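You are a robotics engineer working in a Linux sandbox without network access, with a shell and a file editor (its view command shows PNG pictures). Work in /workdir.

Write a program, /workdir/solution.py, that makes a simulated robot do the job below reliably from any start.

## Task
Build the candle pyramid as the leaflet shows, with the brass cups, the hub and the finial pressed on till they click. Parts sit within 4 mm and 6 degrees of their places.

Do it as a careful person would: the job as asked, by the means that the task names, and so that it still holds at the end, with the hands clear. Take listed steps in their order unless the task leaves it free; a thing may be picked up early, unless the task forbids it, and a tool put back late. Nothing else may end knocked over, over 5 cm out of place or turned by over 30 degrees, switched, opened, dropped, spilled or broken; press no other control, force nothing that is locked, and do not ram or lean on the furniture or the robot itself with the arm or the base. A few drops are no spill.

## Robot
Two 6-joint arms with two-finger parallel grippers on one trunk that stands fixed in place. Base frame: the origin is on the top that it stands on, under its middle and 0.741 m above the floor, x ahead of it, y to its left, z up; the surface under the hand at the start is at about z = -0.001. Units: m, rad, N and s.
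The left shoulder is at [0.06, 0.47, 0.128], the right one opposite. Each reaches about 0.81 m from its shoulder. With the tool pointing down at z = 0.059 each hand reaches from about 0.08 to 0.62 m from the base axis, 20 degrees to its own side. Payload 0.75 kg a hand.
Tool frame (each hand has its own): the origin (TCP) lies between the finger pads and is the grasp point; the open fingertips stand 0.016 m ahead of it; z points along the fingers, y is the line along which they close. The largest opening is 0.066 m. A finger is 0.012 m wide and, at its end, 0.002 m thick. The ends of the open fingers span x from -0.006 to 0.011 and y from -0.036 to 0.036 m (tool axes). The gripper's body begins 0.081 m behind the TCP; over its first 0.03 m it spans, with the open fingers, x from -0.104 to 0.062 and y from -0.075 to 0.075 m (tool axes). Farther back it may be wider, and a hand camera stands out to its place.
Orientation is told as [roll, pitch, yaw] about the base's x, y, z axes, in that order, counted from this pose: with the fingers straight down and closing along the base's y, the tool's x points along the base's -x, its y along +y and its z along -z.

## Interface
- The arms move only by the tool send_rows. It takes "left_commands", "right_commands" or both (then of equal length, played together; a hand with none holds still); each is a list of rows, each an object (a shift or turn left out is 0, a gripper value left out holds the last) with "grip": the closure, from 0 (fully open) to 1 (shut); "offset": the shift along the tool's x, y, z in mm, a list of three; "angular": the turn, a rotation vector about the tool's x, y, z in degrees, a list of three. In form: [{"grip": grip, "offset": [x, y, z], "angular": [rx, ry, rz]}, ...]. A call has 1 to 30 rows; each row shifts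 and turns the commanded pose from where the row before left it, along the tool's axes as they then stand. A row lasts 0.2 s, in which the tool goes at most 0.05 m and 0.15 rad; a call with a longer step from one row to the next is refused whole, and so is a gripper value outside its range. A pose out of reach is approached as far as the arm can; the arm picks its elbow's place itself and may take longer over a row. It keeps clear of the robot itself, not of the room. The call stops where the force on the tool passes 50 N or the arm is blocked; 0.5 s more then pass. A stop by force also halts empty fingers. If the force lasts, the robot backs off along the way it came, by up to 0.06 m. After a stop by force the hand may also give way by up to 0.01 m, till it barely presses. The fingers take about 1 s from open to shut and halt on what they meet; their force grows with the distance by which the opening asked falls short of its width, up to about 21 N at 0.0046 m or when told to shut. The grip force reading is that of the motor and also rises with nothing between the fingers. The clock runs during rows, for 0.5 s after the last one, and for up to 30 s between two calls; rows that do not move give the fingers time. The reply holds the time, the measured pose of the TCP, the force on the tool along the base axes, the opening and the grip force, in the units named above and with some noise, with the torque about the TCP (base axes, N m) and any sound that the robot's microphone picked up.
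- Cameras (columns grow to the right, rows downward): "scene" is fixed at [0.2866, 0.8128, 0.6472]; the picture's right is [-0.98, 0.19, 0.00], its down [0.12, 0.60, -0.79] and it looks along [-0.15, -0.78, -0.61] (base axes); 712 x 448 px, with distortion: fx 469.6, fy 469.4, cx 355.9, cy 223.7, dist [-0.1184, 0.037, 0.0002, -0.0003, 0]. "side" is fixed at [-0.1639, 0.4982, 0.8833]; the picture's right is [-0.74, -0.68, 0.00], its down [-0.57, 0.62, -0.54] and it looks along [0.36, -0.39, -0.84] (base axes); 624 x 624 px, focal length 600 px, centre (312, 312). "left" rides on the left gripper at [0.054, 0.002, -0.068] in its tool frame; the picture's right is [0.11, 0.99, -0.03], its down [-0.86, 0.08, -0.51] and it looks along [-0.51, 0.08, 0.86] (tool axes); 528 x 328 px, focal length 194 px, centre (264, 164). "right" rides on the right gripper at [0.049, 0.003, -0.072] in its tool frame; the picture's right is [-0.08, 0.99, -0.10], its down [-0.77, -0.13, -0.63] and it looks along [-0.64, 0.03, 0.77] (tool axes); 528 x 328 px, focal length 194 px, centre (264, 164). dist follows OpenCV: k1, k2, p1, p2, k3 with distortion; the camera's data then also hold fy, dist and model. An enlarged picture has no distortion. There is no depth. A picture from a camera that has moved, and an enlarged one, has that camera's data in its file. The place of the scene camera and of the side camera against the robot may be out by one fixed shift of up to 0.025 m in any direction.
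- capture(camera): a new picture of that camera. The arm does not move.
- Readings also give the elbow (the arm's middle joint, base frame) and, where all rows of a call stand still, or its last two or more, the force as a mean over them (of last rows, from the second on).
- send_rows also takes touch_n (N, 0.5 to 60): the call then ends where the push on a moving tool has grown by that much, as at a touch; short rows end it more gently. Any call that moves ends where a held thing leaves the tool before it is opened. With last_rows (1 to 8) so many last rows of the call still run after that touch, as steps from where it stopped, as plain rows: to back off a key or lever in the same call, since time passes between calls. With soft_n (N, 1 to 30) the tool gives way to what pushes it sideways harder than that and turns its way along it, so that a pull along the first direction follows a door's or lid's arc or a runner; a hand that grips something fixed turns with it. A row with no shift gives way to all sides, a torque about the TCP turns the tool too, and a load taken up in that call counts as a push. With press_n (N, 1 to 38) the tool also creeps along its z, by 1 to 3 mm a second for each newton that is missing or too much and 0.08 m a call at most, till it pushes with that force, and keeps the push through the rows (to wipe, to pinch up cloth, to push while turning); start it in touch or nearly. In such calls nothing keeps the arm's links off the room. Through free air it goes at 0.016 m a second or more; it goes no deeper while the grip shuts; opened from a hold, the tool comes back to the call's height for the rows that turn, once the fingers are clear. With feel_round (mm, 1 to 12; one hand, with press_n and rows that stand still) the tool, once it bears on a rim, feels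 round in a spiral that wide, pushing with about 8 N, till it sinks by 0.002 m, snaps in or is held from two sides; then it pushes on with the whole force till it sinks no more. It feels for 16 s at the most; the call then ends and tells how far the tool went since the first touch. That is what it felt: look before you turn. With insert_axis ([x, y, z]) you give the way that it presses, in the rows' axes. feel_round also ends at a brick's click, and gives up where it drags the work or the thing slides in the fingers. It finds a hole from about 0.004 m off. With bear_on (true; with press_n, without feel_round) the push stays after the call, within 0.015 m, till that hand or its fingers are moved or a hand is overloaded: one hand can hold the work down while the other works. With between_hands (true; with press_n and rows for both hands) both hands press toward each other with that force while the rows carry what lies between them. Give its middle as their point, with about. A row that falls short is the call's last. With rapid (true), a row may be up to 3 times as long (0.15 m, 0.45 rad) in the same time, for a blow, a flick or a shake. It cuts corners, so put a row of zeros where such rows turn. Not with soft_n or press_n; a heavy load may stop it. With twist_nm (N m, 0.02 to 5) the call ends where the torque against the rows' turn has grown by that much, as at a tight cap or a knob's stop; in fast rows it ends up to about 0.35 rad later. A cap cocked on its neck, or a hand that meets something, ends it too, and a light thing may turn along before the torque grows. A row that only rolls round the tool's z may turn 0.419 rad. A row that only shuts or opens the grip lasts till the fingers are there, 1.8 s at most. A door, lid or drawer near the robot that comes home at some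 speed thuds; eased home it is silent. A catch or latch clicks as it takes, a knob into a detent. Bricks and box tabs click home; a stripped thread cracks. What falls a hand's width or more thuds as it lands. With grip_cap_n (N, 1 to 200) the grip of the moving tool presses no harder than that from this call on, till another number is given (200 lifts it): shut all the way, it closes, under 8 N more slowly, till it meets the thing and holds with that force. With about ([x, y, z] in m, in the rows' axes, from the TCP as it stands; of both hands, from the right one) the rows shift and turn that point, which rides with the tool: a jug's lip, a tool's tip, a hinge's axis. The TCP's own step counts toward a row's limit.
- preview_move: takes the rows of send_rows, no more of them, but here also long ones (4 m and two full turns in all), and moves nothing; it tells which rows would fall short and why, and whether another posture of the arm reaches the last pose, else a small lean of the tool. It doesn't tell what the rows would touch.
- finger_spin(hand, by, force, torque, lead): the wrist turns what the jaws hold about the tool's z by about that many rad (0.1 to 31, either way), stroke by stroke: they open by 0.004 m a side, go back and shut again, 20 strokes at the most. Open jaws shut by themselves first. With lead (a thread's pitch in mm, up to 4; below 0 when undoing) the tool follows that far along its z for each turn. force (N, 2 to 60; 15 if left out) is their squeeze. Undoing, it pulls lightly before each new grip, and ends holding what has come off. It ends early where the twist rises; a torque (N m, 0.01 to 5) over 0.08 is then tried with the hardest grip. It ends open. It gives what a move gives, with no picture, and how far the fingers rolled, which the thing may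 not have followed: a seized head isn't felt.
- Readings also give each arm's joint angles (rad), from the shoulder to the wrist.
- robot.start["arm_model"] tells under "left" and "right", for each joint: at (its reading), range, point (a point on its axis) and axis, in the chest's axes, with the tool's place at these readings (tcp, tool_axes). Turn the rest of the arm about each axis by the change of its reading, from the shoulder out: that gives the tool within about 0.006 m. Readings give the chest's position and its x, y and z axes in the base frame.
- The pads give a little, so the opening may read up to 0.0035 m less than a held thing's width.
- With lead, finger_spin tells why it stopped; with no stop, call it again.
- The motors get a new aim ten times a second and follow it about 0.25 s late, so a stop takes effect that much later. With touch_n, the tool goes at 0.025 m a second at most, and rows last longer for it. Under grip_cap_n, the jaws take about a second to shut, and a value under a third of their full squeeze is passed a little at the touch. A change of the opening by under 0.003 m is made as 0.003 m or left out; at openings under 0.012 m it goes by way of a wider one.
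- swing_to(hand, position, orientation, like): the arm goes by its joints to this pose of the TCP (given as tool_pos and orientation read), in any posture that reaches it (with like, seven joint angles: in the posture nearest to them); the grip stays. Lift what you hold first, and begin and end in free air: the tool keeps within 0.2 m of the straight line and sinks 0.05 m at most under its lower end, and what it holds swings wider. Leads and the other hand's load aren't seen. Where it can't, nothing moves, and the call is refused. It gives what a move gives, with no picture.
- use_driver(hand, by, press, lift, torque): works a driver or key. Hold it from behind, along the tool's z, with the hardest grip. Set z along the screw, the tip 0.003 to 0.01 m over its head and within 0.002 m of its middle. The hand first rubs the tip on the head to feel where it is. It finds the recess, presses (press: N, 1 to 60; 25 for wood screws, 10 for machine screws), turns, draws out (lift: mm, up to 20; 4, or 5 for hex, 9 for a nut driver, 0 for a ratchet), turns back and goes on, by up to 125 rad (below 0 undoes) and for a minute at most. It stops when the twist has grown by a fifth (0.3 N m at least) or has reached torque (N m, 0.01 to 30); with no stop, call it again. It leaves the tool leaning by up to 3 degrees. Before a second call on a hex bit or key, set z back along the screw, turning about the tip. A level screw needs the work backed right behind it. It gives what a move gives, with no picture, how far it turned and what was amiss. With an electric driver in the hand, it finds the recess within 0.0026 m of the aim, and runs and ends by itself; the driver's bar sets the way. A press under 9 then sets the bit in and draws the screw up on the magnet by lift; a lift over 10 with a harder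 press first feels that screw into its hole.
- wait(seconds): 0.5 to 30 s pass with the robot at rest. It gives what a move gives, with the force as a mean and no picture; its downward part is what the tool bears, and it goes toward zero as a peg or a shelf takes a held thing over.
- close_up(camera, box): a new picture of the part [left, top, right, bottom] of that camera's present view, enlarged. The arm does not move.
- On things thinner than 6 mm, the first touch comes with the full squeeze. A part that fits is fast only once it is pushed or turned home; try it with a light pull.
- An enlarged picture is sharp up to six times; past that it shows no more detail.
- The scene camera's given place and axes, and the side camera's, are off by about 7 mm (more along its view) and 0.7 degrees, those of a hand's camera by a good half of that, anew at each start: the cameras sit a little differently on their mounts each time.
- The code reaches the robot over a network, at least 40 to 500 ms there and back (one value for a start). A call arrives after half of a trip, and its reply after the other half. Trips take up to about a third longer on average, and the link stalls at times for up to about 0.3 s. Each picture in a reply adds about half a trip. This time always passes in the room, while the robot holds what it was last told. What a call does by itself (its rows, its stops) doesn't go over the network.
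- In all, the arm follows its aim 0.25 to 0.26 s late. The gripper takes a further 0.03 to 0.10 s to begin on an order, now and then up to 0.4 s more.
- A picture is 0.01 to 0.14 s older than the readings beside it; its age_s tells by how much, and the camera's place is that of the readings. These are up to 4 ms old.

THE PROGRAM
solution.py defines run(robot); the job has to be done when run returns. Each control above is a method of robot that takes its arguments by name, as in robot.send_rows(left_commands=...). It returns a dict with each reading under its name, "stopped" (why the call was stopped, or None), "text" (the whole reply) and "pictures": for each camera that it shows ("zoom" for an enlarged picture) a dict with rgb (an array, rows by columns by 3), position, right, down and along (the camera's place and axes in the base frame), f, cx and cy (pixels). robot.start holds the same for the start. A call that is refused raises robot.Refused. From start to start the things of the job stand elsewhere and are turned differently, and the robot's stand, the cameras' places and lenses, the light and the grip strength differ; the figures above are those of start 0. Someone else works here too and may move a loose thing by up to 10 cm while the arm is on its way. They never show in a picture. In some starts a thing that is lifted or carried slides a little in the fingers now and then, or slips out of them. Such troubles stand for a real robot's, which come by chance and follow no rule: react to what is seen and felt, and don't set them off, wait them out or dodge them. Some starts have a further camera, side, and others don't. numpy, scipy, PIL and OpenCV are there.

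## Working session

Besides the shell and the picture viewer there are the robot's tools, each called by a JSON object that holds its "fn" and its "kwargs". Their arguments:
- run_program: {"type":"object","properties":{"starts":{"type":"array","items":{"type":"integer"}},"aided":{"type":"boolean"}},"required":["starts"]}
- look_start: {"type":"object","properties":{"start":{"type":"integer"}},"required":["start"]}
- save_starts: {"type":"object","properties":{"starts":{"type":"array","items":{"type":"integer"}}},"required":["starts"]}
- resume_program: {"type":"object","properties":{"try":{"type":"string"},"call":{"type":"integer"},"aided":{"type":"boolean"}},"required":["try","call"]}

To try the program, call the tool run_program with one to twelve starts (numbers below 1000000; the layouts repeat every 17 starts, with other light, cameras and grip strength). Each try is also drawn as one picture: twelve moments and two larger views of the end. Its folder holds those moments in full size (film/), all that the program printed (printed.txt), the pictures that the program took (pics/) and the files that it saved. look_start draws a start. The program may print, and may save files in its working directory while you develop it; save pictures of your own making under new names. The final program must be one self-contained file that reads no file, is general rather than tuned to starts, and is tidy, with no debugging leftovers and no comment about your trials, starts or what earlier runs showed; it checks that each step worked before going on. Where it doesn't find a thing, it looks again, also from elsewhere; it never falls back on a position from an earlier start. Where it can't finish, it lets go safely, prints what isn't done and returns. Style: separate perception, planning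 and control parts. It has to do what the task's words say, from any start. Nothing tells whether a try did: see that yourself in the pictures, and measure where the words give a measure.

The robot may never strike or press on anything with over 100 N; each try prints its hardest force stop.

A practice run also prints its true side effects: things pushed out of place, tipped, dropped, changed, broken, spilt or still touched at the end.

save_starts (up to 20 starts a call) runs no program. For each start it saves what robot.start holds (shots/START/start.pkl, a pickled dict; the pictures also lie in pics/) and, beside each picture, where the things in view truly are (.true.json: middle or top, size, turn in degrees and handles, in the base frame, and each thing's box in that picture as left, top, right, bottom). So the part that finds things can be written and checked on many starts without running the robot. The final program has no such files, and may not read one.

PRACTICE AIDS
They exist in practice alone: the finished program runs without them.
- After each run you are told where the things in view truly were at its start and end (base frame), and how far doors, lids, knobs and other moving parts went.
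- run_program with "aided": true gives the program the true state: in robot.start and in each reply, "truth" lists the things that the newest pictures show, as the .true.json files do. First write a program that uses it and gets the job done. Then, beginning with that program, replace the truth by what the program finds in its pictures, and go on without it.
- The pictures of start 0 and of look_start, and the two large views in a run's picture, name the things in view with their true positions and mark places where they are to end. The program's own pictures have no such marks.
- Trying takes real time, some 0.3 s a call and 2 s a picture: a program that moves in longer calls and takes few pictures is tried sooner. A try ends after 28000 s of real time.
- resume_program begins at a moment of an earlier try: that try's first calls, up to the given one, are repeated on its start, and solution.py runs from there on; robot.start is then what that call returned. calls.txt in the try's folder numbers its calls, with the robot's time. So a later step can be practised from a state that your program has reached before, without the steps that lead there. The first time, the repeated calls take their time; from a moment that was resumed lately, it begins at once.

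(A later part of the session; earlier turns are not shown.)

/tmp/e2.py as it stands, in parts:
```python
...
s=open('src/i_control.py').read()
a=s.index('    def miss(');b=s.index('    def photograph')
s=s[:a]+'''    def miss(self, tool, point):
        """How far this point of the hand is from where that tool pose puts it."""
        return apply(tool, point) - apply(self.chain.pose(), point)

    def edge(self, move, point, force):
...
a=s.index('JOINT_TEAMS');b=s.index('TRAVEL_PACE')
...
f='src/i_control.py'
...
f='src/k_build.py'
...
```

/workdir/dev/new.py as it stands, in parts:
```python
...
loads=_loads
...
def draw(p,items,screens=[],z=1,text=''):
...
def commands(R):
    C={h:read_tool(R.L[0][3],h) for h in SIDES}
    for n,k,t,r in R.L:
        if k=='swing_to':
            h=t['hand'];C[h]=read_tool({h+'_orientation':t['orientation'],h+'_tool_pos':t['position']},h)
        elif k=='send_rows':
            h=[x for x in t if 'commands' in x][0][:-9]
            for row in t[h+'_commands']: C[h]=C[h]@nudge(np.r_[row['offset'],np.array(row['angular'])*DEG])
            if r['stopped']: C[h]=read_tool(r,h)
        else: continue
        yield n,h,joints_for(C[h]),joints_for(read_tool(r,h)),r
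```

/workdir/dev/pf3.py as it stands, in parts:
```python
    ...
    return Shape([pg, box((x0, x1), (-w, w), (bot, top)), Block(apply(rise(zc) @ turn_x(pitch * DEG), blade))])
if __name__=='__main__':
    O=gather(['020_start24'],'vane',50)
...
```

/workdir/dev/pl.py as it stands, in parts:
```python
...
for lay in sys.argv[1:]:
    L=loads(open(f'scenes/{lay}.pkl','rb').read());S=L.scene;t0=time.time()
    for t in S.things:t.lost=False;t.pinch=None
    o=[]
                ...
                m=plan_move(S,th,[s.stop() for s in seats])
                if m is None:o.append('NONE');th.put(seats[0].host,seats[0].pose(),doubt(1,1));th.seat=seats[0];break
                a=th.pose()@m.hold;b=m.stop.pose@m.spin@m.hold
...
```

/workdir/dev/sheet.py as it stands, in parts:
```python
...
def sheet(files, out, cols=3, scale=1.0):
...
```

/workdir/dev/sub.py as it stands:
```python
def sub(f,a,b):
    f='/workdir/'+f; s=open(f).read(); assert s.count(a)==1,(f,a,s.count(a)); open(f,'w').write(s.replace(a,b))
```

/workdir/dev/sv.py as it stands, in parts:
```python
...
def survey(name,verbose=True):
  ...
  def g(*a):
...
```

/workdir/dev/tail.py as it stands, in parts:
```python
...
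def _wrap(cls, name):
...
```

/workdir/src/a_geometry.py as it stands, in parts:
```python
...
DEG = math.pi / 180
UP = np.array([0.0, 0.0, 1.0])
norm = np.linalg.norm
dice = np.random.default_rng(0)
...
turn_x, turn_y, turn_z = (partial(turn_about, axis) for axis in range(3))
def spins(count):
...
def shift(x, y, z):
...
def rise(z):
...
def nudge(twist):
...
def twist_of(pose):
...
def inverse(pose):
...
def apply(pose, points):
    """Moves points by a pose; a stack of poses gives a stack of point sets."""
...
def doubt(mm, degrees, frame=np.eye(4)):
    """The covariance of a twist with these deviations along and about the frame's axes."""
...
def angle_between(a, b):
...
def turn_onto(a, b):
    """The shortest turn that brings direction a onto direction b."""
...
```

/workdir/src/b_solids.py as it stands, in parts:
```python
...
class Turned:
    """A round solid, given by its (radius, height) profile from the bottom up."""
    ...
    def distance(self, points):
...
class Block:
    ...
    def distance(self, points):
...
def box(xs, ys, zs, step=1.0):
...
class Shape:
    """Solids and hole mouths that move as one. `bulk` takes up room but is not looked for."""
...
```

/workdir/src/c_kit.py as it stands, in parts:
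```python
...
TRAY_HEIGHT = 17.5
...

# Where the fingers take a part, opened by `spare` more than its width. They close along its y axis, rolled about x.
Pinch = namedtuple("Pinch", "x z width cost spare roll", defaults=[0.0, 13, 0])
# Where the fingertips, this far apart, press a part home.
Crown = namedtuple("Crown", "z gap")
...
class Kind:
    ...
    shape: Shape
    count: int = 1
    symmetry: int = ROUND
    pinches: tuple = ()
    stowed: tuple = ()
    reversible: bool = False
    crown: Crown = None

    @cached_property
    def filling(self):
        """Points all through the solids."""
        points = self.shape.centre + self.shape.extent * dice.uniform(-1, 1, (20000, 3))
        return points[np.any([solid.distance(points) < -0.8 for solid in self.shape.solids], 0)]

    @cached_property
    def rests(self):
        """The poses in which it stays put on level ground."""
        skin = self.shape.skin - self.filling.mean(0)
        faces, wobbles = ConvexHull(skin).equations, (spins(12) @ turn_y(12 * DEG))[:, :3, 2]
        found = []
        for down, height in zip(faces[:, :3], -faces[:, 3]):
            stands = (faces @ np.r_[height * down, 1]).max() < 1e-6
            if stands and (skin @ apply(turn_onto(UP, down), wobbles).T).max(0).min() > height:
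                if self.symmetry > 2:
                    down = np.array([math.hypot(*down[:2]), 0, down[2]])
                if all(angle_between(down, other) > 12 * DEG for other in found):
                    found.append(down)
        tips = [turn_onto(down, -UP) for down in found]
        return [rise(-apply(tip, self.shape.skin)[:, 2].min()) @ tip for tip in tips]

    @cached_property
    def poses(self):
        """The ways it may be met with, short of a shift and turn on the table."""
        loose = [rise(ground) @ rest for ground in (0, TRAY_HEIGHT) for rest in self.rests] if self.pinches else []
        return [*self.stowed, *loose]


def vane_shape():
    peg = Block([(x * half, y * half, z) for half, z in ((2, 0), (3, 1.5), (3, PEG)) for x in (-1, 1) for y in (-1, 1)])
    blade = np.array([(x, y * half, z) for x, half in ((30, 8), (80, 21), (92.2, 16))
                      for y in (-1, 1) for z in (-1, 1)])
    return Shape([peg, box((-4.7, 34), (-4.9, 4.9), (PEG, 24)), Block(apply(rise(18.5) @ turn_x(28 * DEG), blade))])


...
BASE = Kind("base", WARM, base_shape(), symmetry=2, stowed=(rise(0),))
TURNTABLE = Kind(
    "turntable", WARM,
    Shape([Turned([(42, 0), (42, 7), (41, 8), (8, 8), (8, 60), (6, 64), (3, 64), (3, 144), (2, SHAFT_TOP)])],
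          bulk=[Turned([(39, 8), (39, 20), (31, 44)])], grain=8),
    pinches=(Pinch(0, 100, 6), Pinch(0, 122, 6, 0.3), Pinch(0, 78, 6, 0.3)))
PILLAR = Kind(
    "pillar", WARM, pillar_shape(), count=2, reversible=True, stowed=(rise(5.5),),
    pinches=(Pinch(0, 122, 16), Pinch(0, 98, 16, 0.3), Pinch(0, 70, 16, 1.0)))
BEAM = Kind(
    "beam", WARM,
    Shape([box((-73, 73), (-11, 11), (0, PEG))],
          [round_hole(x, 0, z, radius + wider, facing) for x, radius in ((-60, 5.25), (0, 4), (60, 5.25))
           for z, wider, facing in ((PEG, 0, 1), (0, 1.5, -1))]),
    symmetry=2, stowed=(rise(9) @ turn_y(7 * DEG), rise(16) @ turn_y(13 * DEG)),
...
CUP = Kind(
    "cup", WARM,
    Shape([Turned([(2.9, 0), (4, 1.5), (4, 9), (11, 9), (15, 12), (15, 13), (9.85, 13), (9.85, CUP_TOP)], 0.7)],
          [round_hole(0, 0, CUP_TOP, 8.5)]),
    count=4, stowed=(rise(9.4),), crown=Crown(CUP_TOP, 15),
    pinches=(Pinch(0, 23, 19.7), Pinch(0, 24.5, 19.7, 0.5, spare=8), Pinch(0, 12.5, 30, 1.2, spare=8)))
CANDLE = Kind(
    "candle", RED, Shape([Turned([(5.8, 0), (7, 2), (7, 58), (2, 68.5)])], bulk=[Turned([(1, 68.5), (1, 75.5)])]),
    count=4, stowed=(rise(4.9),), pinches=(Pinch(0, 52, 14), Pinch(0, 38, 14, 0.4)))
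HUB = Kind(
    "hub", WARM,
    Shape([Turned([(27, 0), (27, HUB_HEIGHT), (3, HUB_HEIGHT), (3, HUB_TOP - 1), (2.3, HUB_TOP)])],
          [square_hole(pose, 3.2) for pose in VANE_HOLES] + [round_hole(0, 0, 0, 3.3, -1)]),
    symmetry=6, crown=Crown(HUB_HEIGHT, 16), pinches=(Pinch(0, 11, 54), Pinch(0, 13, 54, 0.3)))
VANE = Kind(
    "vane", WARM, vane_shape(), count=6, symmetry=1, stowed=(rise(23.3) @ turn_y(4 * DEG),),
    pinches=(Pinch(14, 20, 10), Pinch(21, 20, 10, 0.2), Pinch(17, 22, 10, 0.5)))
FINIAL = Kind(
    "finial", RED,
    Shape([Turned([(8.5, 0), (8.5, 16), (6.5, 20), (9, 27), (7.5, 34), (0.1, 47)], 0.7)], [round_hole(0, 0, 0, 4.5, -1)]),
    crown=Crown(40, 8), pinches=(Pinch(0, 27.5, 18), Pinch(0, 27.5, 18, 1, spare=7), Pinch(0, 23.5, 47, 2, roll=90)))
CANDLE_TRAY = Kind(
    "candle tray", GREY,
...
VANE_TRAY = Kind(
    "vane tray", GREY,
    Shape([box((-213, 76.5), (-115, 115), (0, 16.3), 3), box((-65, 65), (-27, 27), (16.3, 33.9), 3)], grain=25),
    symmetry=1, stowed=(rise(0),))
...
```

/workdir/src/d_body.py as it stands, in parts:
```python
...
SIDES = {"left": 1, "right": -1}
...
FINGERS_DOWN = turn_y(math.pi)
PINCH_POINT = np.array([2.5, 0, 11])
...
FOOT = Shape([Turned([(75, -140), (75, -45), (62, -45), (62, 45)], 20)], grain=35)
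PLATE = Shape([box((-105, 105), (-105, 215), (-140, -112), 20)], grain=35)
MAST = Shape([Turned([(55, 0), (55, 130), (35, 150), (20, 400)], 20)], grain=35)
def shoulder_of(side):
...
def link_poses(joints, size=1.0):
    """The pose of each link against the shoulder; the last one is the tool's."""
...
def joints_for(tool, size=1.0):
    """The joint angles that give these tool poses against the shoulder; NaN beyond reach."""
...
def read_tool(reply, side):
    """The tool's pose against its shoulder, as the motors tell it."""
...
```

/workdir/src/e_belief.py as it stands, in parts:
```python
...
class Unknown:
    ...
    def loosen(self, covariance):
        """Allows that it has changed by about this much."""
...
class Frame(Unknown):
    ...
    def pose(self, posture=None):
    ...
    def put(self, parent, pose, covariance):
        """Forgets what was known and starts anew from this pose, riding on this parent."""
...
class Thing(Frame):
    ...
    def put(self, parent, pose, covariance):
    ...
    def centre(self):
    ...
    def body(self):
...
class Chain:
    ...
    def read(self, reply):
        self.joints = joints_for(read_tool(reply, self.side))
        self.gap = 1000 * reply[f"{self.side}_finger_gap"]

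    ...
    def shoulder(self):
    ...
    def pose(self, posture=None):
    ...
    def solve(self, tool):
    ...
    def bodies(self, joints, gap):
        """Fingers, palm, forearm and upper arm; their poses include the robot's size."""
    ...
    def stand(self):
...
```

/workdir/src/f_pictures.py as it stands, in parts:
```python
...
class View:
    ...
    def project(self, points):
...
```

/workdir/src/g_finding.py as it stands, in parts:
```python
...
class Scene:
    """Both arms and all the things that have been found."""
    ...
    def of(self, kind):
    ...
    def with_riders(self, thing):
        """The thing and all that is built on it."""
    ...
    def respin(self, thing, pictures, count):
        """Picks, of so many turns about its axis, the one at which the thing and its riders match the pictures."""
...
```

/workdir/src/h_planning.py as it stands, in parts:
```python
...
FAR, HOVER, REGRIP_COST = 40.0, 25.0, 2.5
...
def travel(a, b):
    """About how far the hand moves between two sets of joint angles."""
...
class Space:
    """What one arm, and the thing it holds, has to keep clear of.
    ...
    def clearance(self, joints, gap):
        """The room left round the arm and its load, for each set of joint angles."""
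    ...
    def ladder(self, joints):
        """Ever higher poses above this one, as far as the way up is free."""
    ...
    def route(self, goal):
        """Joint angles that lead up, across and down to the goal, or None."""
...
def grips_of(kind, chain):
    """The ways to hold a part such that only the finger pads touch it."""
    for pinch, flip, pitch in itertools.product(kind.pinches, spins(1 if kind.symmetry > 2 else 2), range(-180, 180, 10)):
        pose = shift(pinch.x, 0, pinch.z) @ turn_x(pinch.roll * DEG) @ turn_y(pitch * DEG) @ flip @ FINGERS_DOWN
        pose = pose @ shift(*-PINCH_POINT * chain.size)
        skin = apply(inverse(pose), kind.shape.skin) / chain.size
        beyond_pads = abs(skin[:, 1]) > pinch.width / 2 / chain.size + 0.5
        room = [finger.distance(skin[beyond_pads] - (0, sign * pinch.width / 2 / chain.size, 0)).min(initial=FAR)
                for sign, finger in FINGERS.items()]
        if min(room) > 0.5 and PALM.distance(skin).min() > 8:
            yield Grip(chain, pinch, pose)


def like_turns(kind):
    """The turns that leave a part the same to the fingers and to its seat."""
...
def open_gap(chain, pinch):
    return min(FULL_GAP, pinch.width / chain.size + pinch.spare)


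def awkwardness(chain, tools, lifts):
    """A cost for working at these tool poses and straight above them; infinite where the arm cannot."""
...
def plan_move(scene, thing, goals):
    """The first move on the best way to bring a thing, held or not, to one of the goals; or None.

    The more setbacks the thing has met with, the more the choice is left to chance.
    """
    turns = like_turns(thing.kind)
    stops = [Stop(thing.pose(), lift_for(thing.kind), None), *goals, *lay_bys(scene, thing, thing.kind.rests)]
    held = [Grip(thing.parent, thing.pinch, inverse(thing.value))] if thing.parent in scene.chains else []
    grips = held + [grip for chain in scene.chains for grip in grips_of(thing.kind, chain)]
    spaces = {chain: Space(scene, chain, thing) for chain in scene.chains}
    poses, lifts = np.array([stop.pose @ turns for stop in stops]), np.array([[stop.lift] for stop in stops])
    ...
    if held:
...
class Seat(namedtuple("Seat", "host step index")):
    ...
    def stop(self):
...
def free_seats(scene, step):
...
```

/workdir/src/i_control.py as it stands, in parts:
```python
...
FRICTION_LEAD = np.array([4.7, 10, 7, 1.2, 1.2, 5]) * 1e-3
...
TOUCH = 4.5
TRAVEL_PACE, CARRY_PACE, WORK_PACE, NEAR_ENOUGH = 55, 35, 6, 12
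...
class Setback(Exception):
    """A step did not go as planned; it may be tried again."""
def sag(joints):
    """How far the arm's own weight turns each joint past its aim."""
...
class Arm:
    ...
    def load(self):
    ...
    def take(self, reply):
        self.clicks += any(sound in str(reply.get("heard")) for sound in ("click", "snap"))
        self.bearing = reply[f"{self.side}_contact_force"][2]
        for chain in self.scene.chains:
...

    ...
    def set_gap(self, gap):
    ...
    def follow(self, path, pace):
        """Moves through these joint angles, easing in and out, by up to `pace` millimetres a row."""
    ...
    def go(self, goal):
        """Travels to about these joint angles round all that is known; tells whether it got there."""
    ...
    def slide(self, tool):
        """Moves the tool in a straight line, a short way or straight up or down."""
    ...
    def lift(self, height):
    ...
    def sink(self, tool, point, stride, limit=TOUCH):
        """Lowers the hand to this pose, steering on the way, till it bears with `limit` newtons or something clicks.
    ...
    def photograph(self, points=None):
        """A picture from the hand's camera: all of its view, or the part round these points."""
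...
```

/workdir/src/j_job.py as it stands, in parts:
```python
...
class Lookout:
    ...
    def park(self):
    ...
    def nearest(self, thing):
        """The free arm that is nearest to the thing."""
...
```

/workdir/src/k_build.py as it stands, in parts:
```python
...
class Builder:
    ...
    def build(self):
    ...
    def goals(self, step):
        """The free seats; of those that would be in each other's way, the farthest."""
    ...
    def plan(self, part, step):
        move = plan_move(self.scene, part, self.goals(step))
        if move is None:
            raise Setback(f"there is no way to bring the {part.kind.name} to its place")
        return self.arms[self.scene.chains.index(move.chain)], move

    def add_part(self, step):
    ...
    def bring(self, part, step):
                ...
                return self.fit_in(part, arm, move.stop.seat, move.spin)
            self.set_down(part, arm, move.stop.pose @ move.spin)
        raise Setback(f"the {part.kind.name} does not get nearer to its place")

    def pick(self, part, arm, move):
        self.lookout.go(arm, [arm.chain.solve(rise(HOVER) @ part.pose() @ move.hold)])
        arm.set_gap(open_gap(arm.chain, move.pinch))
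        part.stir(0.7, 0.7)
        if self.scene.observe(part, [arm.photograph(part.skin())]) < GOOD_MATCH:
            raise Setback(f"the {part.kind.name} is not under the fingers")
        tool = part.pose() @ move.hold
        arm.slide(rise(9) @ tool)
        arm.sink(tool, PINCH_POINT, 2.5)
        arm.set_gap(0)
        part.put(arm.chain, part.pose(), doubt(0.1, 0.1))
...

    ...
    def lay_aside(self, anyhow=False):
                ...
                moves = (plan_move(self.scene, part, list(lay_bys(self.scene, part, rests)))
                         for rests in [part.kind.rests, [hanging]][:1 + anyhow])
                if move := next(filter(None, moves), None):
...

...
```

```bash
cd /workdir/dev; python - <<'E'
from new import *
import json
L=loads(open(f'scenes/0.pkl','rb').read());S=L.scene;c=S.chains[1];G=list(grips_of(VANE,c));print(c.size,c.shoulder()[:3,3],len(G))
for d in (480,520,560,600,625,650):
    o=[]
    for az in range(0,360,15):
        seat=shift(*c.shoulder()[:2,3],0)@turn_z(62*DEG)@shift(d*c.size,0,152.6+6)@turn_z(math.pi+az*DEG)@shift(18,0,0)
        T=np.array([seat@g.pose for g in G]);a=awkwardness(c,T,26);o.append('%4.1f'%a.min())
    print(d,*o)
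r=json.load(open(glob.glob('../shots/0/pics/*scene.true.json')[0]));print(str(r)[:300])
print(pickle.load(open('../shots/0/start.pkl','rb'))['arm_model']['right'].__repr__()[:1300])
E
```

```text
1.0344284385563742 [  61.71 -484.48  133.31] 94
480  0.0  0.0  0.0  0.0  0.0  0.0  0.0  0.0  0.0  0.0  0.0  0.0  0.0  0.0  0.0  0.0  0.0  0.0  0.0  0.0  0.0  0.0  0.0  0.0
520  0.0  0.0  0.0  0.0  0.0  0.0  0.3  0.1  0.1  0.1  0.1  0.1  0.1  0.1  0.1  0.1  0.1  0.1  0.3  0.0  0.0  0.0  0.0  0.0
560  0.0  0.0  0.0  0.1  0.2  inf  inf  0.8  0.4  0.3  0.3  0.3  0.3  0.3  0.3  0.3  0.4  0.8  inf  inf  0.2  0.1  0.0  0.0
600  0.1  0.1  0.2  0.8  inf  inf  inf  2.4  1.0  0.6  0.6  0.5  0.4  0.5  0.6  0.6  1.0  2.4  inf  inf  inf  0.8  0.2  0.1
625  0.4  0.5  inf  inf  inf  inf  inf  inf  1.6  0.9  0.6  0.6  0.6  0.6  0.6  0.9  1.6  inf  inf  inf  inf  inf  inf  0.5
650  inf  inf  inf  inf  inf  inf  inf  inf  inf  1.3  0.9  0.9  0.9  0.9  0.9  1.3  inf  inf  inf  inf  inf  inf  inf  inf
{'time_s': 0.0, 'things': [{'name': 'pyramid base', 'centre': [0.394, 0.059, 0.03], 'size': [0.203, 0.203, 0.062], 'yaw': 122.0, 'tilt': 0, 'foot_top_z': [-0.001, 0.061], 'box': [177, 219, 285, 291]}, {'name': 'turntable', 'centre': [0.38, 0.367, 0.087], 'size': [0.081, 0.081, 0.14], 'yaw': 88.0, 't
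{'at': [0.89658, 0.24784, 0.0, 1.11544, 0.00017, 1.79943, 0.89012], 'range': [[-3.05433, 3.05433], [-1.81514, 1.22173], [0.0, 0.0], [0.03491, 3.10669], [-3.05433, 3.05433], [-1.8326, 2.19911], [-3.05433, 3.05433]], 'point': [[0.06, -0.47, -0.048], [0.06, -0.47, 0.0], [0.06, -0.47, 0.0], [0.142, -0.3674, 0.2763], [0.2642, -0.2145, 0.3175], [0.3253, -0.1381, 0.3381], [0.3239, -0.1398, 0.2334]], 'axis': [[0.0, 0.0, 1.0], [-0.7812, 0.6243, 0.0], [0.0, 0.0, 0.0], [-0.7812, 0.6243, 0.0], [0.6109, 0.7644, 0.206], [-0.7812, 0.6243, 0.0001], [-0.0133, -0.0165, -0.9998]], 'slides': [False, False, False, False, False, False, False], 'tcp': [0.3227, -0.1414, 0.1384], 'tool_axes': [[-0.9999, -0.0055, 0.0126], [-0.0057, 0.9999, -0.0164], [-0.0125, -0.0164, -0.9998]]}
```

```bash
cd /workdir/dev; python - <<'E'
from new import *
L=loads(open(f'scenes/8.pkl','rb').read());S=L.scene;f=S.of(FINIAL)[0];c=S.chains[1]
S.things=[t for t in S.things if t.kind in (VANE_TRAY,FINIAL,BASE)]
G=list(grips_of(FINIAL,c));Sp=Space(S,c,f);print([t.kind.name for t in S.things]);print(apply(inverse(S.of(VANE_TRAY)[0].pose())@f.pose(),np.array([[0,0,0],[0,0,47.]])),apply(inverse(c.stand()[1].pose)@f.pose(),np.array([[0,0,0],[0,0,47.]])))
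for p in FINIAL.pinches:
    T=np.array([f.pose()@like_turns(FINIAL)@g.pose for g in G if g.pinch is p]);ok=np.isfinite(awkwardness(c,T,25));J=c.solve(T[ok]);cl=Sp.clearance(J,open_gap(c,p));g=J[cl.argmax()];print(cl.max())
    for _,sh,po in c.bodies(g[None],open_gap(c,p))[:-1]:
        P=apply(po[0],sh.skin);print([(i,round(s.distance(apply(Sp.into[i],P)).min(),1)) for i,s in enumerate(Sp.shapes) if s.distance(apply(Sp.into[i],P)).min()<12],len(Sp.shapes))
from sv import survey
R,L,S2,P=survey('014_start25');ims=[]
for p in P:
    u=p.project(f.centre())
    if (u>0).all() and (u<p.size).all():
        im=draw(p,[f.body(),*c.stand()],[],1);w=int(70*p.focal/norm(p.pose()[:3,3]-f.centre()));im=cv2.getRectSubPix(im,(2*w,2*w),tuple(u));ims.append(np.uint8(255*(cv2.resize(im,(450,450))/255)**.7))
sheet(ims,'/workdir/view/t6.png',3,1)
E
```

```text
['base', 'vane tray', 'finial']
[[-162.58  -85.53   26.12]
 [-164.18 -132.5    25.58]] [[-112.08 -127.26 -112.04]
 [-103.13  -81.63 -112.62]]
-0.8780248982210423
[(1, np.float64(-0.9)), (3, np.float64(9.6))] 9
[(1, np.float64(9.6)), (3, np.float64(-0.5))] 9
[] 9
[] 9
-1.1971537874510716
[(1, np.float64(-0.3)), (3, np.float64(7.2))] 9
[(1, np.float64(8.8)), (3, np.float64(-1.2))] 9
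[] 9
[] 9
-2.8028329567524395
[(3, np.float64(-2.8))] 9
[(1, np.float64(0.4))] 9
[] 9
[] 9
```

View /workdir/view/t6.png

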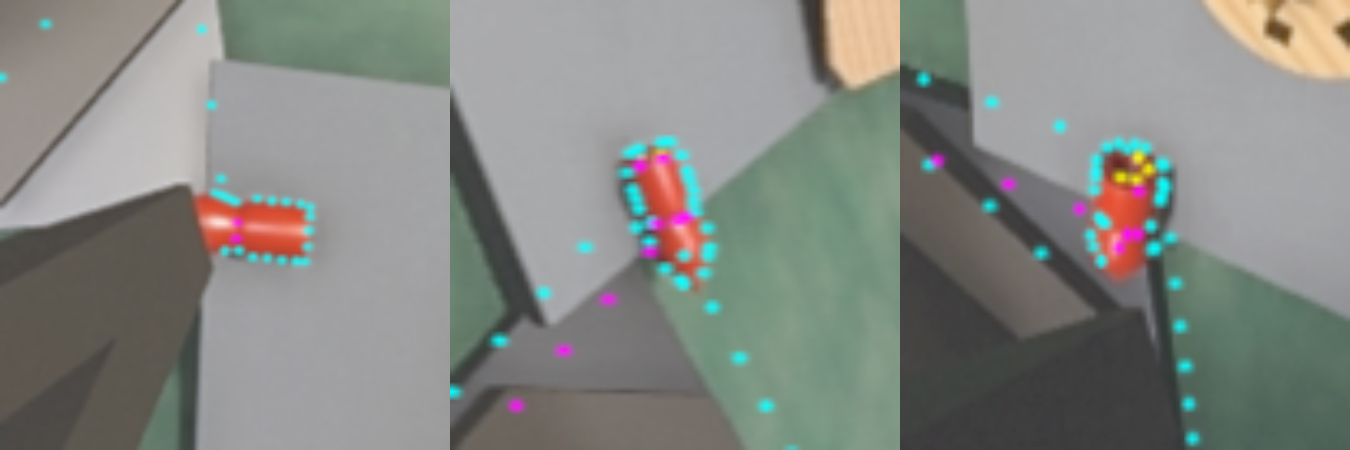

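```bash
cd /workdir && python - <<'E'
import sys;sys.path.insert(0,'dev')
from sub import sub
sub('src/d_body.py','PLATE = Shape([box((-105, 105), (-105, 215), (-140, -112), 20)], grain=35)','PLATE = Shape([box((-105, 105), (-105, 215), (-140, -121), 20), Turned([(100, -140), (100, -112)], 20)], grain=35)')
k='src/c_kit.py'
sub(k,'''# Where the fingers take a part, opened by `spare` more than its width. They close along its y axis, rolled about x.
Pinch = namedtuple("Pinch", "x z width cost spare roll", defaults=[0.0, 13, 0])''','''# Where the fingers take a part: along its y axis, rolled about x. A tight pinch needs less room but a surer aim.
Pinch = namedtuple("Pinch", "x z width cost tight roll", defaults=[0.0, False, 0])''')
sub(k,'Pinch(0, 24.5, 19.7, 0.5, spare=8), Pinch(0, 12.5, 30, 1.2, spare=8)','Pinch(0, 23.5, 19.7, 0.6, tight=True), Pinch(0, 12.5, 30, 1.2, tight=True)')
sub(k,'Pinch(0, 27.5, 18, 1, spare=7), Pinch(0, 23.5, 47, 2, roll=90)','Pinch(0, 27.5, 18, 1, tight=True), Pinch(0, 23.5, 47, 2, tight=True, roll=90)')
sub(k,'    crown=Crown(40, 8), pinches=','    crown=Crown(40, 8),\n    pinches=')
sub(k,'Pinch(17, 22, 10, 0.5))','Pinch(17, 20, 10, 0.7, tight=True),\n             Pinch(21, 18, 12, 1.5, tight=True, roll=90))')
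s=open(k).read();a=s.index('    @cached_property\n    def filling');b=s.index('def vane_shape')
s=s[:a]+'''    @cached_property
    def filling(self):
        """Points all through the solids."""
        points = self.shape.centre + self.shape.extent * np.random.default_rng(0).uniform(-1, 1, (100000, 3))
        return points[np.any([solid.distance(points) < 0 for solid in self.shape.solids], 0)][:8000]

    def rests(self, wobble):
        """The poses in which it stays put on level ground when tipped by so many degrees."""
        skin = self.shape.skin - self.filling.mean(0)
        faces, wobbles = ConvexHull(skin).equations, (spins(12) @ turn_y(wobble * DEG))[:, :3, 2]
        found = []
        for down, height in zip(faces[:, :3], -faces[:, 3]):
            stands = (faces @ np.r_[height * down, 1]).max() < 1e-6
            if stands and (skin @ apply(turn_onto(UP, down), wobbles).T).max(0).min() > height:
                if self.symmetry > 2:
                    down = np.array([math.hypot(*down[:2]), 0, down[2]])
                if all(angle_between(down, other) > 12 * DEG for other in found):
                    found.append(down)
        tips = [turn_onto(down, -UP) for down in found]
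        return [rise(-apply(tip, self.shape.skin)[:, 2].min()) @ tip for tip in tips]

    @cached_property
    def firm_rests(self):
        return self.rests(12)

    @cached_property
    def poses(self):
        """The ways it may be met with, short of a shift and turn on the table."""
        loose = [rise(ground) @ rest for rest in self.rests(2) for ground in (0, TRAY_HEIGHT)] if self.pinches else []
        return [*self.stowed, *loose]


'''+s[b:];open(k,'w').write(s)
h='src/h_planning.py'
sub(h,'shift(*-PINCH_POINT * chain.size)','shift(*-PINCH_POINT * chain.size) @ rise(-1.8 * pinch.tight)')
sub(h,'pinch.width / chain.size + pinch.spare)','pinch.width / chain.size + (8 if pinch.tight else 13))')
sub(h,'thing.kind.rests)]','thing.kind.firm_rests)]')
open(h,'a').write('''

def plan_turn(scene, seats, chain):
    """How to turn the rotor by a vane till one of the seats faces away from this arm, where it reaches farthest.

    Gives the vane, the grip and the rotor's motions on the way; or None.
    """
    hub = seats[0].host
    away = (hub.pose() - chain.shoulder())[:3, 3]
    needed = min((math.atan2(*(away @ seat.pose()[:3, 1::-1])) for seat in seats), key=abs)
    options = list(itertools.product(scene.with_riders(hub)[1:], [grip for arm in scene.chains for grip in grips_of(VANE, arm)]))
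    for angle in np.clip(needed, -1.2, 1.2) * np.array([1, 0.7, 0.4]):
        arc = hub.pose() @ turn_z(np.linspace(0, angle, 13)) @ inverse(hub.pose())
        costs = [awkwardness(grip.chain, arc @ vane.pose() @ grip.pose, HOVER).max() + grip.pinch.cost for vane, grip in options]
        for vane, grip in (options[i] for i in np.argsort(costs) if np.isfinite(costs[i])):
            joints = grip.chain.solve(vane.pose() @ grip.pose)[None]
            if Space(scene, grip.chain, vane).clearance(joints, open_gap(grip.chain, grip.pinch))[0] > 1.5:
                return vane, grip, arc
    return None
''')
b='src/k_build.py'
sub(b,'[part.kind.rests, [hanging]]','[part.kind.firm_rests, [hanging]]')
sub(b,'''        move = plan_move(self.scene, part, self.goals(step))
        if move is None:
            raise Setback(f"there is no way to bring the {part.kind.name} to its place")
        return self.arms[self.scene.chains.index(move.chain)], move
''','''        """The arm and its next move for this part. The rotor is turned where that brings a vane's seat within reach."""
        move = plan_move(self.scene, part, self.goals(step))
        for _ in range(3):
            if move is None and part.kind is VANE and part.parent is None:
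                self.turn_rotor(free_seats(self.scene, step), self.lookout.nearest(part).chain)
                move = plan_move(self.scene, part, self.goals(step))
        if move is None:
            raise Setback(f"there is no way to bring the {part.kind.name} to its place")
        return self.arm_of(move.chain), move

    def arm_of(self, chain):
        return self.arms[self.scene.chains.index(chain)]

    def turn_rotor(self, seats, chain):
        """Leads a vane round between the fingers without pinching it."""
        plan = plan_turn(self.scene, seats, chain)
        if plan is None:
            raise Setback("there is no way to turn the rotor")
        vane, grip, arc = plan
        arm, hub = self.arm_of(grip.chain), vane.parent
        self.seat_in_doubt = True
        hub.loosen(doubt(0.2, (0.3, 0.3, 4)))
        tool = self.straddle(vane, arm, grip.pinch, grip.pose)
        arm.set_gap(grip.pinch.width + 7)
        arm.follow(arm.chain.solve(arc @ tool), WORK_PACE)
        hub.put(hub.parent, arc[-1] @ hub.pose(), doubt(1, (0.3, 0.3, 8)))
        arm.set_gap(open_gap(arm.chain, grip.pinch))
        arm.lift(HOVER)
        self.scene.respin(hub, [arm.photograph(np.vstack([hub.skin(), vane.skin()]))], 240)
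        self.seat_in_doubt = False
''')
sub(b,'''    def pick(self, part, arm, move):
        self.lookout.go(arm, [arm.chain.solve(rise(HOVER) @ part.pose() @ move.hold)])
        arm.set_gap(open_gap(arm.chain, move.pinch))
''','''    def straddle(self, part, arm, pinch, hold):
        """Brings the open fingers down on both sides of a part and gives the tool's pose there."""
        self.lookout.go(arm, [arm.chain.solve(rise(HOVER) @ part.pose() @ hold)])
        arm.set_gap(open_gap(arm.chain, pinch))
''')
sub(b,'''        tool = part.pose() @ move.hold
        arm.slide(rise(9) @ tool)
        arm.sink(tool, PINCH_POINT, 2.5)
''','''        tool = part.pose() @ hold
        arm.slide(rise(9) @ tool)
        arm.sink(tool, PINCH_POINT, 2.5)
        return tool

    def pick(self, part, arm, move):
        self.straddle(part, arm, move.pinch, move.hold)
''')
sub('dev/pl.py',"                if m is None:o.append('NONE')","""                if m is None and step.kind is VANE and it<3 and (t:=plan_turn(S,seats,S.chains[1])):
                    h=seats[0].host;h.put(h.parent,t[2][-1]@h.pose(),doubt(1,1));o.append('[%s%d]'%(t[1].chain.side[0],twist_of(t[2][-1])[5]/DEG));continue
                if m is None:o.append('NONE')""")
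E
cd dev; python - <<'E'
from new import *
for k in (VANE,FINIAL,HUB,CUP,TURNTABLE,CANDLE,PILLAR,BEAM): print(k.name,[ (r[2,:3].round(2).tolist()) for r in k.firm_rests],'|',[ (r[2,:3].round(2).tolist()) for r in k.rests(2)])
E
(python pl.py 0 8 7 3 4 &  python pl.py 1 2 5 6; wait)
```

```text
vane [[0.0, 0.22, -0.97], [0.0, 0.72, -0.7], [0.13, -0.97, 0.2], [-0.18, -0.46, 0.87], [-0.11, -0.68, 0.72], [1.0, 0.0, 0.0]] | [[0.0, 0.22, -0.97], [0.0, 0.72, -0.7], [0.13, -0.97, 0.2], [-0.18, -0.46, 0.87], [-0.11, -0.68, 0.72], [1.0, 0.0, 0.0]]
finial [[-1.0, 0.0, 0.02], [0.0, 0.0, 1.0]] | [[-1.0, 0.0, 0.02], [0.0, 0.0, 1.0]]
hub [[-0.59, 0.0, -0.81], [-1.0, 0.0, 0.0], [0.0, 0.0, 1.0]] | [[-0.59, 0.0, -0.81], [-1.0, 0.0, 0.0], [0.0, 0.0, -1.0], [0.0, 0.0, 1.0]]
cup [[-0.94, 0.0, -0.34], [-0.71, 0.0, 0.7], [0.0, 0.0, -1.0], [0.0, 0.0, 1.0]] | [[-0.94, 0.0, -0.34], [-0.71, 0.0, 0.7], [0.0, 0.0, -1.0], [0.0, 0.0, 1.0]]
turntable [[-0.96, 0.0, -0.28], [0.0, 0.0, 1.0]] | [[-0.96, 0.0, -0.28], [0.0, 0.0, 1.0]]
candle [[-1.0, 0.0, 0.0], [0.0, 0.0, 1.0]] | [[-1.0, 0.0, 0.0], [0.0, 0.0, 1.0], [0.0, 0.0, -1.0]]
pillar [[-1.0, 0.0, 0.0]] | [[-1.0, 0.0, 0.0], [0.0, 0.0, 1.0], [0.0, 0.0, -1.0]]
beam [[0.0, 0.0, 1.0], [0.0, 1.0, 0.0], [0.0, -1.0, 0.0], [0.0, 0.0, -1.0]] | [[0.0, 0.0, 1.0], [0.0, 1.0, 0.0], [-1.0, 0.0, 0.0], [1.0, 0.0, 0.0], [0.0, -1.0, 0.0], [0.0, 0.0, -1.0]]
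1 [529, 553] 5s TURN l10/10 PILL l20/20 l0/0 BEAM r0/0 CUP l41/40 l19/20 l19/20 l25/20 CAND l49/50 l1/0 l1/0 l1/0 HUB r10/10 VANE r13/10 r13/10 r27/30 r27/30 r13/34> l34/10 r37/39> l29/20 FINI r17/70
2 [498, 552] 4s TURN l0/0 PILL l10/10 l0/0 BEAM r13/20 CUP l32/30 l21/20 l20/20 l20/20 CAND l10/10 l1/0 l1/0 l1/0 HUB r10/10 VANE r12/10 r12/10 r28/30 r18/20 r38/40 r7/28> l28/10 FINI r18/70
5 [479, 574] 5s TURN l0/0 PILL l10/10 l0/0 BEAM r10/10 CUP l18/20 l19/20 l19/20 l23/20 CAND l10/10 l2/0 l0/0 l0/0 HUB r19/20 VANE r22/20 r23/20 r28/30 r27/30 r3/30> l34/10 r4/30> l29/20 FINI r19/70
6 [527, 620] 6s TURN l10/10 PILL l20/20 l0/0 BEAM r36/40 CUP l29/30 l18/20 l5/40 l28/35> l25/20 CAND l29/30 l10/10 l0/0 l0/0 HUB r30/30 VANE r22/20 r3/30> l30/0 r37/40 r3/30> l30/0 r7/28> l29/20 r3/30> l29/20 FINI r17/70
0 [522, 625] 9s TURN l0/0 PILL l20/20 l1/0 BEAM r2/0> l0/0 CUP l19/20 l19/20 l25/20 l14/20 CAND l16/20 l10/10 l0/0 l1/0 HUB r30/30 VANE r23/20 r37/40 r8/28> l30/0 r8/28> l30/0 r8/28> l28/10 r7/28> l29/20 FINI r6/5> l19/70
8 [578, 527] 4s TURN l20/20 PILL l30/30 l0/0 BEAM r4/10 CUP r27/30 l19/20 l19/20 l28/35> l25/20 CAND l1/0> r0/0 l20/20 l1/0 l0/0 HUB r10/10 VANE r13/10 r13/10 r13/10 r7/10 r7/10 r4/0 FINI r25/70
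7 [513, 526] 4s TURN l1/0 PILL l10/10 l0/0 BEAM r33/40 CUP l5/0> r20/20 l19/20 l16/20 l25/20 CAND l10/10 l1/0 l1/0 l1/0 HUB r10/10 VANE r12/10 r13/10 r13/10 r8/10 r7/10 r8/10 FINI r24/60
3 [514, 513] 3s TURN l0/0 PILL l10/10 l1/0 BEAM r0/0 CUP l38/40 l23/20 l17/20 l14/20 CAND l30/30 l0/0 l1/0 l1/0 HUB r0/0 VANE r13/10 r13/10 r13/10 r3/0 r7/10 r7/10 FINI r18/70
4 [484, 643] 5s TURN l0/0 PILL l0/0 l0/0 BEAM l1/0 CUP l7/10 l9/10 l9/10 l8/10 CAND l1/0 l0/0 l1/0 l1/0 HUB r30/30 VANE r38/40 r3/30> l30/0 r3/30> l30/0 r3/30> l30/0 r3/30> l30/0 r3/30> l34/10 FINI r38/60
```

```bash
cd /workdir && python - <<'E'
import sys;sys.path.insert(0,'dev')
from sub import sub
b='src/k_build.py'
sub(b,'''        move = plan_move(self.scene, part, self.goals(step))
        for _ in range(3):
            if move is None and part.kind is VANE and part.parent is None:
                self.turn_rotor(free_seats(self.scene, step), self.lookout.nearest(part).chain)
                move = plan_move(self.scene, part, self.goals(step))
''','''        move = plan_move(self.scene, part, self.goals(step))
        for _ in range(3):
            if part.kind is VANE and part.parent is None and not (move and move.stop.seat):
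                if turning := plan_turn(self.scene, free_seats(self.scene, step), self.lookout.nearest(part).chain):
                    self.turn_rotor(*turning)
                    move = plan_move(self.scene, part, self.goals(step))
''')
sub(b,'''    def turn_rotor(self, seats, chain):''','''    def turn_rotor(self, vane, grip, arc):''')
sub(b,'''        plan = plan_turn(self.scene, seats, chain)
        if plan is None:
            raise Setback("there is no way to turn the rotor")
        vane, grip, arc = plan
''','')
sub('src/h_planning.py','''    options = list(itertools.product(scene.with''','''    if abs(needed) < 15 * DEG:
        return None
    options = list(itertools.product(scene.with''')
E
cat > dev/mock.py <<'E'
"""mock.py LAYOUT...: whole build with a kinematic robot and perfect sight"""
from new import *
import new,time,traceback
class Refused(Exception):pass
class Mock:
    Refused=Refused
    def __init__(s,B):
        s.B=B;s.C={a.side:link_poses(a.chain.joints-sag(a.chain.joints))[-1] for a in B.arms};s.gap=dict(left=66,right=66);s.n=0;s.t=0;s.width=0;s.floor=None;s.F=0
    def pose(s,h):
        j=joints_for(s.C[h]);return shift(*shoulder_of(h))@link_poses(j+sag(j))[-1]
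    def reply(s,heard=None):
        r=dict(stopped=None,heard=heard);s.n+=1
        for h in SIDES:
            T=s.pose(h);r[h+'_tool_pos']=T[:3,3]/1000;r[h+'_orientation']=Rotation.from_matrix((T@FINGERS_DOWN)[:3,:3]).as_euler('xyz');r[h+'_finger_gap']=s.gap[h]/1000;r[h+'_contact_force']=[0,0,0]
        return r
    def send_rows(s,**k):
        (n,rows),=k.items();h=n[:-9];s.t+=.9+.2*len(rows)
        for r in rows:
            assert norm(r['offset'])<=50 and norm(r['angular'])*DEG<=.15
            s.C[h]=s.C[h]@nudge(np.r_[r['offset'],np.array(r['angular'])*DEG])
            if 'grip' in r:s.gap[h]=s.width if r['grip']==1 else 66*(1-r['grip'])
        return s.reply('snap' if s.F>20 and dice.random()<.15 else None)
    def swing_to(s,hand,position,orientation,like):
        s.C[hand]=read_tool({hand+'_orientation':orientation,hand+'_tool_pos':position},hand);s.t+=1;return s.reply()
    def capture(s,camera,box=None):
        c=s.B.arms[camera=='right'].chain;T=s.pose(camera)@c.bracket;s.n+=1;s.t+=.5
        d=dict(c.lens,position=T[:3,3]/1000,right=T[:3,0],down=T[:3,1],along=T[:3,2]);return dict(pictures={camera:d,'zoom':d})
    close_up=capture
new.FRICTION_LEAD=FRICTION_LEAD*0
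Scene.observe=lambda s,t,p:.9
Scene.spread=lambda s,a,b:dice.uniform(.4,.9)
Scene.respin=lambda *a:None
@new._wrap(Builder,'pick')
def _(f,s,part,arm,m): M.width=m.pinch.width/arm.chain.size-1;return f(s,part,arm,m)
@new._wrap(Arm,'sink')
def _(f,s,t,p,st,lim=TOUCH): M.F=lim;r=f(s,t,p,st,lim);M.F=0;return r
@new._wrap(Builder,'turn_rotor')
def _(f,s,v,g,arc): o.append('[%s%d]'%(g.chain.side[0],twist_of(arc[-1])[5]/DEG));return f(s,v,g,arc)
@new._wrap(Builder,'fit_in')
def _(f,s,part,arm,*a): o.append(part.kind.name[:3]+arm.side[0].upper());return f(s,part,arm,*a)
@new._wrap(Builder,'set_down')
def _(f,s,part,arm,*a): o.append('>');return f(s,part,arm,*a)
def make(lay):
    global M,o
    L=loads(open(f'scenes/{lay}.pkl','rb').read());B=Builder.__new__(Builder);B.lookout=L;B.scene=L.scene;B.arms=L.arms;B.seat_in_doubt=False;M=Mock(B);o=[]
    for a in B.arms:a.robot=M;a.bearing=0;a.in_step=False;a.clicks=0
    return B
if __name__=='__main__':
  for lay in sys.argv[1:]:
    B=make(lay);t=time.time();B.lookout.calibrate=B.lookout.survey=int
    try:B.build();B.lookout.park()
    except Exception:print(traceback.format_exc()[-900:])
    print(lay,'calls',M.n,'sim %d s cpu %d'%(M.t,time.time()-t),*o,flush=True)
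E
cd dev; export OMP_NUM_THREADS=1 OPENBLAS_NUM_THREADS=1; (python mock.py 0 8 7 3 4 &  python mock.py 1 2 5 6; wait)
```

```text
0 calls 1085 sim 2055 s cpu 26 turL pilL pilL > beaL cupL cupL cupL cupL canL canL canL canL hubR vanR vanR [l-49] vanR > vanL > vanL [l68] [l51] > vanL > finR
Trying again, as the left arm finds no free way.
Trying again, as the left arm finds no free way.
Trying again, as the left arm finds no free way.
Trying again, as the left arm finds no free way.
Trying again, as the left arm finds no free way.
Trying again, as the left arm finds no free way.
1 calls 1110 sim 2103 s cpu 28 turL pilL pilL beaR cupL cupL > cupL cupL cupL > cupL cupL cupL cupL canL canL canL canL hubR vanR vanR vanR vanR [l68] vanR vanR finR
8 calls 1095 sim 2074 s cpu 24 turL pilL pilL beaR cupR cupL cupL > cupL > canR canL canL canL hubR vanR vanR vanR > vanR > vanR vanR finR
Trying again, as the vane does not get nearer to its place.
Trying again, as the vane does not get nearer to its place.
2 calls 1235 sim 2302 s cpu 27 turL pilL pilL beaR cupL cupL cupL cupL canL canL canL canL hubR vanR vanR vanR > > > > > > > > > > > vanR [l68] vanR vanR finR
Trying again, as the right arm finds no free way.
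Trying again, as the right arm finds no free way.
Trying again, as the right arm finds no free way.
Trying again, as the right arm finds no free way.
Trying again, as the right arm finds no free way.
Trying again, as the right arm finds no free way.
Trying again, as the right arm finds no free way.
Trying again, as the right arm finds no free way.
Trying again, as the right arm finds no free way.
^^^^^^^^^^^^^^^^^^
  File "/workdir/dev/tail.py", line 45, in <lambda>
    f = getattr(cls, name); setattr(cls, name, lambda *a, **k: g(f, *a, **k))
                                                               ~^^^^^^^^^^^^
  File "/workdir/dev/mock.py", line 40, in _
    def _(f,s,part,arm,*a): o.append(part.kind.name[:3]+arm.side[0].upper());return f(s,part,arm,*a)
                                                                                    ~^^^^^^^^^^^^^^^
  File "/workdir/src/k_build.py", line 222, in fit_in
    self.lookout.go(arm, [arm.chain.solve(seat.pose() @ rise(seat.stop().lift) @ spin @ inverse(part.value))])
    ~~~~~~~~~~~~~~~^^^^^^^^^^^^^^^^^^^^^^^^^^^^^^^^^^^^^^^^^^^^^^^^^^^^^^^^^^^^^^^^^^^^^^^^^^^^^^^^^^^^^^^^^^^
  File "/workdir/src/j_job.py", line 35, in go
    raise Setback(f"the {arm.side} arm finds no free way")
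new.Setback: the right arm finds no free way

7 calls 176 sim 335 s cpu 5 turL pilL pilL beaR beaR beaR beaR beaR beaR beaR beaR beaR beaR
Trying again, as the right arm finds no free way.
Trying again, as the right arm finds no free way.
Trying again, as the right arm finds no free way.
Trying again, as the right arm finds no free way.
Trying again, as the right arm finds no free way.
Trying again, as the right arm finds no free way.
Trying again, as the right arm finds no free way.
Trying again, as the right arm finds no free way.
Trying again, as the right arm finds no free way.
^^^^^^^^^^^^^^^^^^
  File "/workdir/dev/tail.py", line 45, in <lambda>
    f = getattr(cls, name); setattr(cls, name, lambda *a, **k: g(f, *a, **k))
                                                               ~^^^^^^^^^^^^
  File "/workdir/dev/mock.py", line 40, in _
    def _(f,s,part,arm,*a): o.append(part.kind.name[:3]+arm.side[0].upper());return f(s,part,arm,*a)
                                                                                    ~^^^^^^^^^^^^^^^
  File "/workdir/src/k_build.py", line 222, in fit_in
    self.lookout.go(arm, [arm.chain.solve(seat.pose() @ rise(seat.stop().lift) @ spin @ inverse(part.value))])
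    ~~~~~~~~~~~~~~~^^^^^^^^^^^^^^^^^^^^^^^^^^^^^^^^^^^^^^^^^^^^^^^^^^^^^^^^^^^^^^^^^^^^^^^^^^^^^^^^^^^^^^^^^^^
  File "/workdir/src/j_job.py", line 35, in go
    raise Setback(f"the {arm.side} arm finds no free way")
new.Setback: the right arm finds no free way

3 calls 180 sim 346 s cpu 6 turL pilL pilL beaR beaR > beaR beaR > beaR beaR > beaR
5 calls 1103 sim 2004 s cpu 22 turL pilL pilL beaR cupL cupL cupL cupL canL canL canL canL hubR vanR vanR vanR vanR [l-68] vanR vanR finR
Trying again, as the left arm finds no free way.
4 calls 1117 sim 2055 s cpu 21 turL pilL pilL beaL cupL cupL cupL cupL canL canL canL canL hubR vanR [l-33] > vanL > vanL [l-59] > vanL > vanL > vanL finR
6 calls 1094 sim 2018 s cpu 21 turL pilL pilL beaR cupL cupL cupL > cupL canL canL canL canL hubR vanR [l-15] > vanL vanR [l59] vanR vanR [l59] vanR finR
```

```bash
cd /workdir/dev; export OMP_NUM_THREADS=1 OPENBLAS_NUM_THREADS=1; cat > m2.py <<'E'
from mock import *
import mock
@new._wrap(Lookout,'go')
def _(f,s,arm,goals):
    try: return f(s,arm,goals)
    except Setback:
        c=arm.chain;S=Space(s.scene,c);g=goals[0];print('goal',g,'now',c.joints,travel(g,c.joints),'route',S.route(g) is not None)
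        for j in (g,c.joints):
            d=np.array(S.ladder(j));print(S.clearance(d,c.gap),c.tool(d)[:,2,3])
        raise SystemExit
for lay in sys.argv[1:]:
    B=make(lay);B.lookout.calibrate=B.lookout.survey=int
    try:B.build()
    except SystemExit: print(lay,*mock.o)
E
python m2.py 7 3 1 4
```

```text
goal [ 1.12  0.07  1.75  0.07  0.59 -0.01] now [ 1.29  0.07  2.16  0.47  1.31 -2.38] 373.8678115758828 route False
[14.16 40.   40.   40.   40.   40.   40.   40.  ] [198.65 213.65 238.65 268.65 308.65 348.65 398.65 448.65]
[-25.22 -25.22 -25.22 -25.22 -25.22 -25.22 -25.22 -25.22] [ 73.52  88.52 113.52 143.52 183.52 223.52 273.52 323.52]
7 turL pilL pilL beaR
goal [1.13 0.48 1.02 0.01 1.64 2.78] now [1.56 0.1  2.06 0.01 0.98 1.49] 536.0217480714116 route False
[14.16 40.   40.   40.   40.   40.   40.   40.  ] [200.04 215.04 240.04 270.04 308.79 346.53 391.95 435.02]
[-4.17 -4.17 -4.17 -4.17 -4.17 -4.17 -4.17 -4.17] [ 62.03  77.03 102.03 132.03 172.03 212.03 262.03 312.03]
3 turL pilL pilL beaR
goal [-0.81  0.95  0.74 -0.69  1.33  1.51] now [-0.86 -0.05  2.46 -0.66  1.17  2.4 ] 842.3501882937707 route False
[1.05] [62.07]
[23.79 38.79 40.   40.   40.   40.   40.   40.  ] [ 55.84  70.84  95.84 125.84 165.84 205.84 255.84 305.84]
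1 turL pilL pilL beaR cupL
goal [-0.14  0.22  1.56 -0.01  1.34  2.45] now [-0.03  0.49  1.24 -0.13  1.51  2.1 ] 205.43111832111657 route False
[29.96 14.96] [162.83 177.83]
[20.72  7.9 ] [130.72 145.72]
4 turL
```

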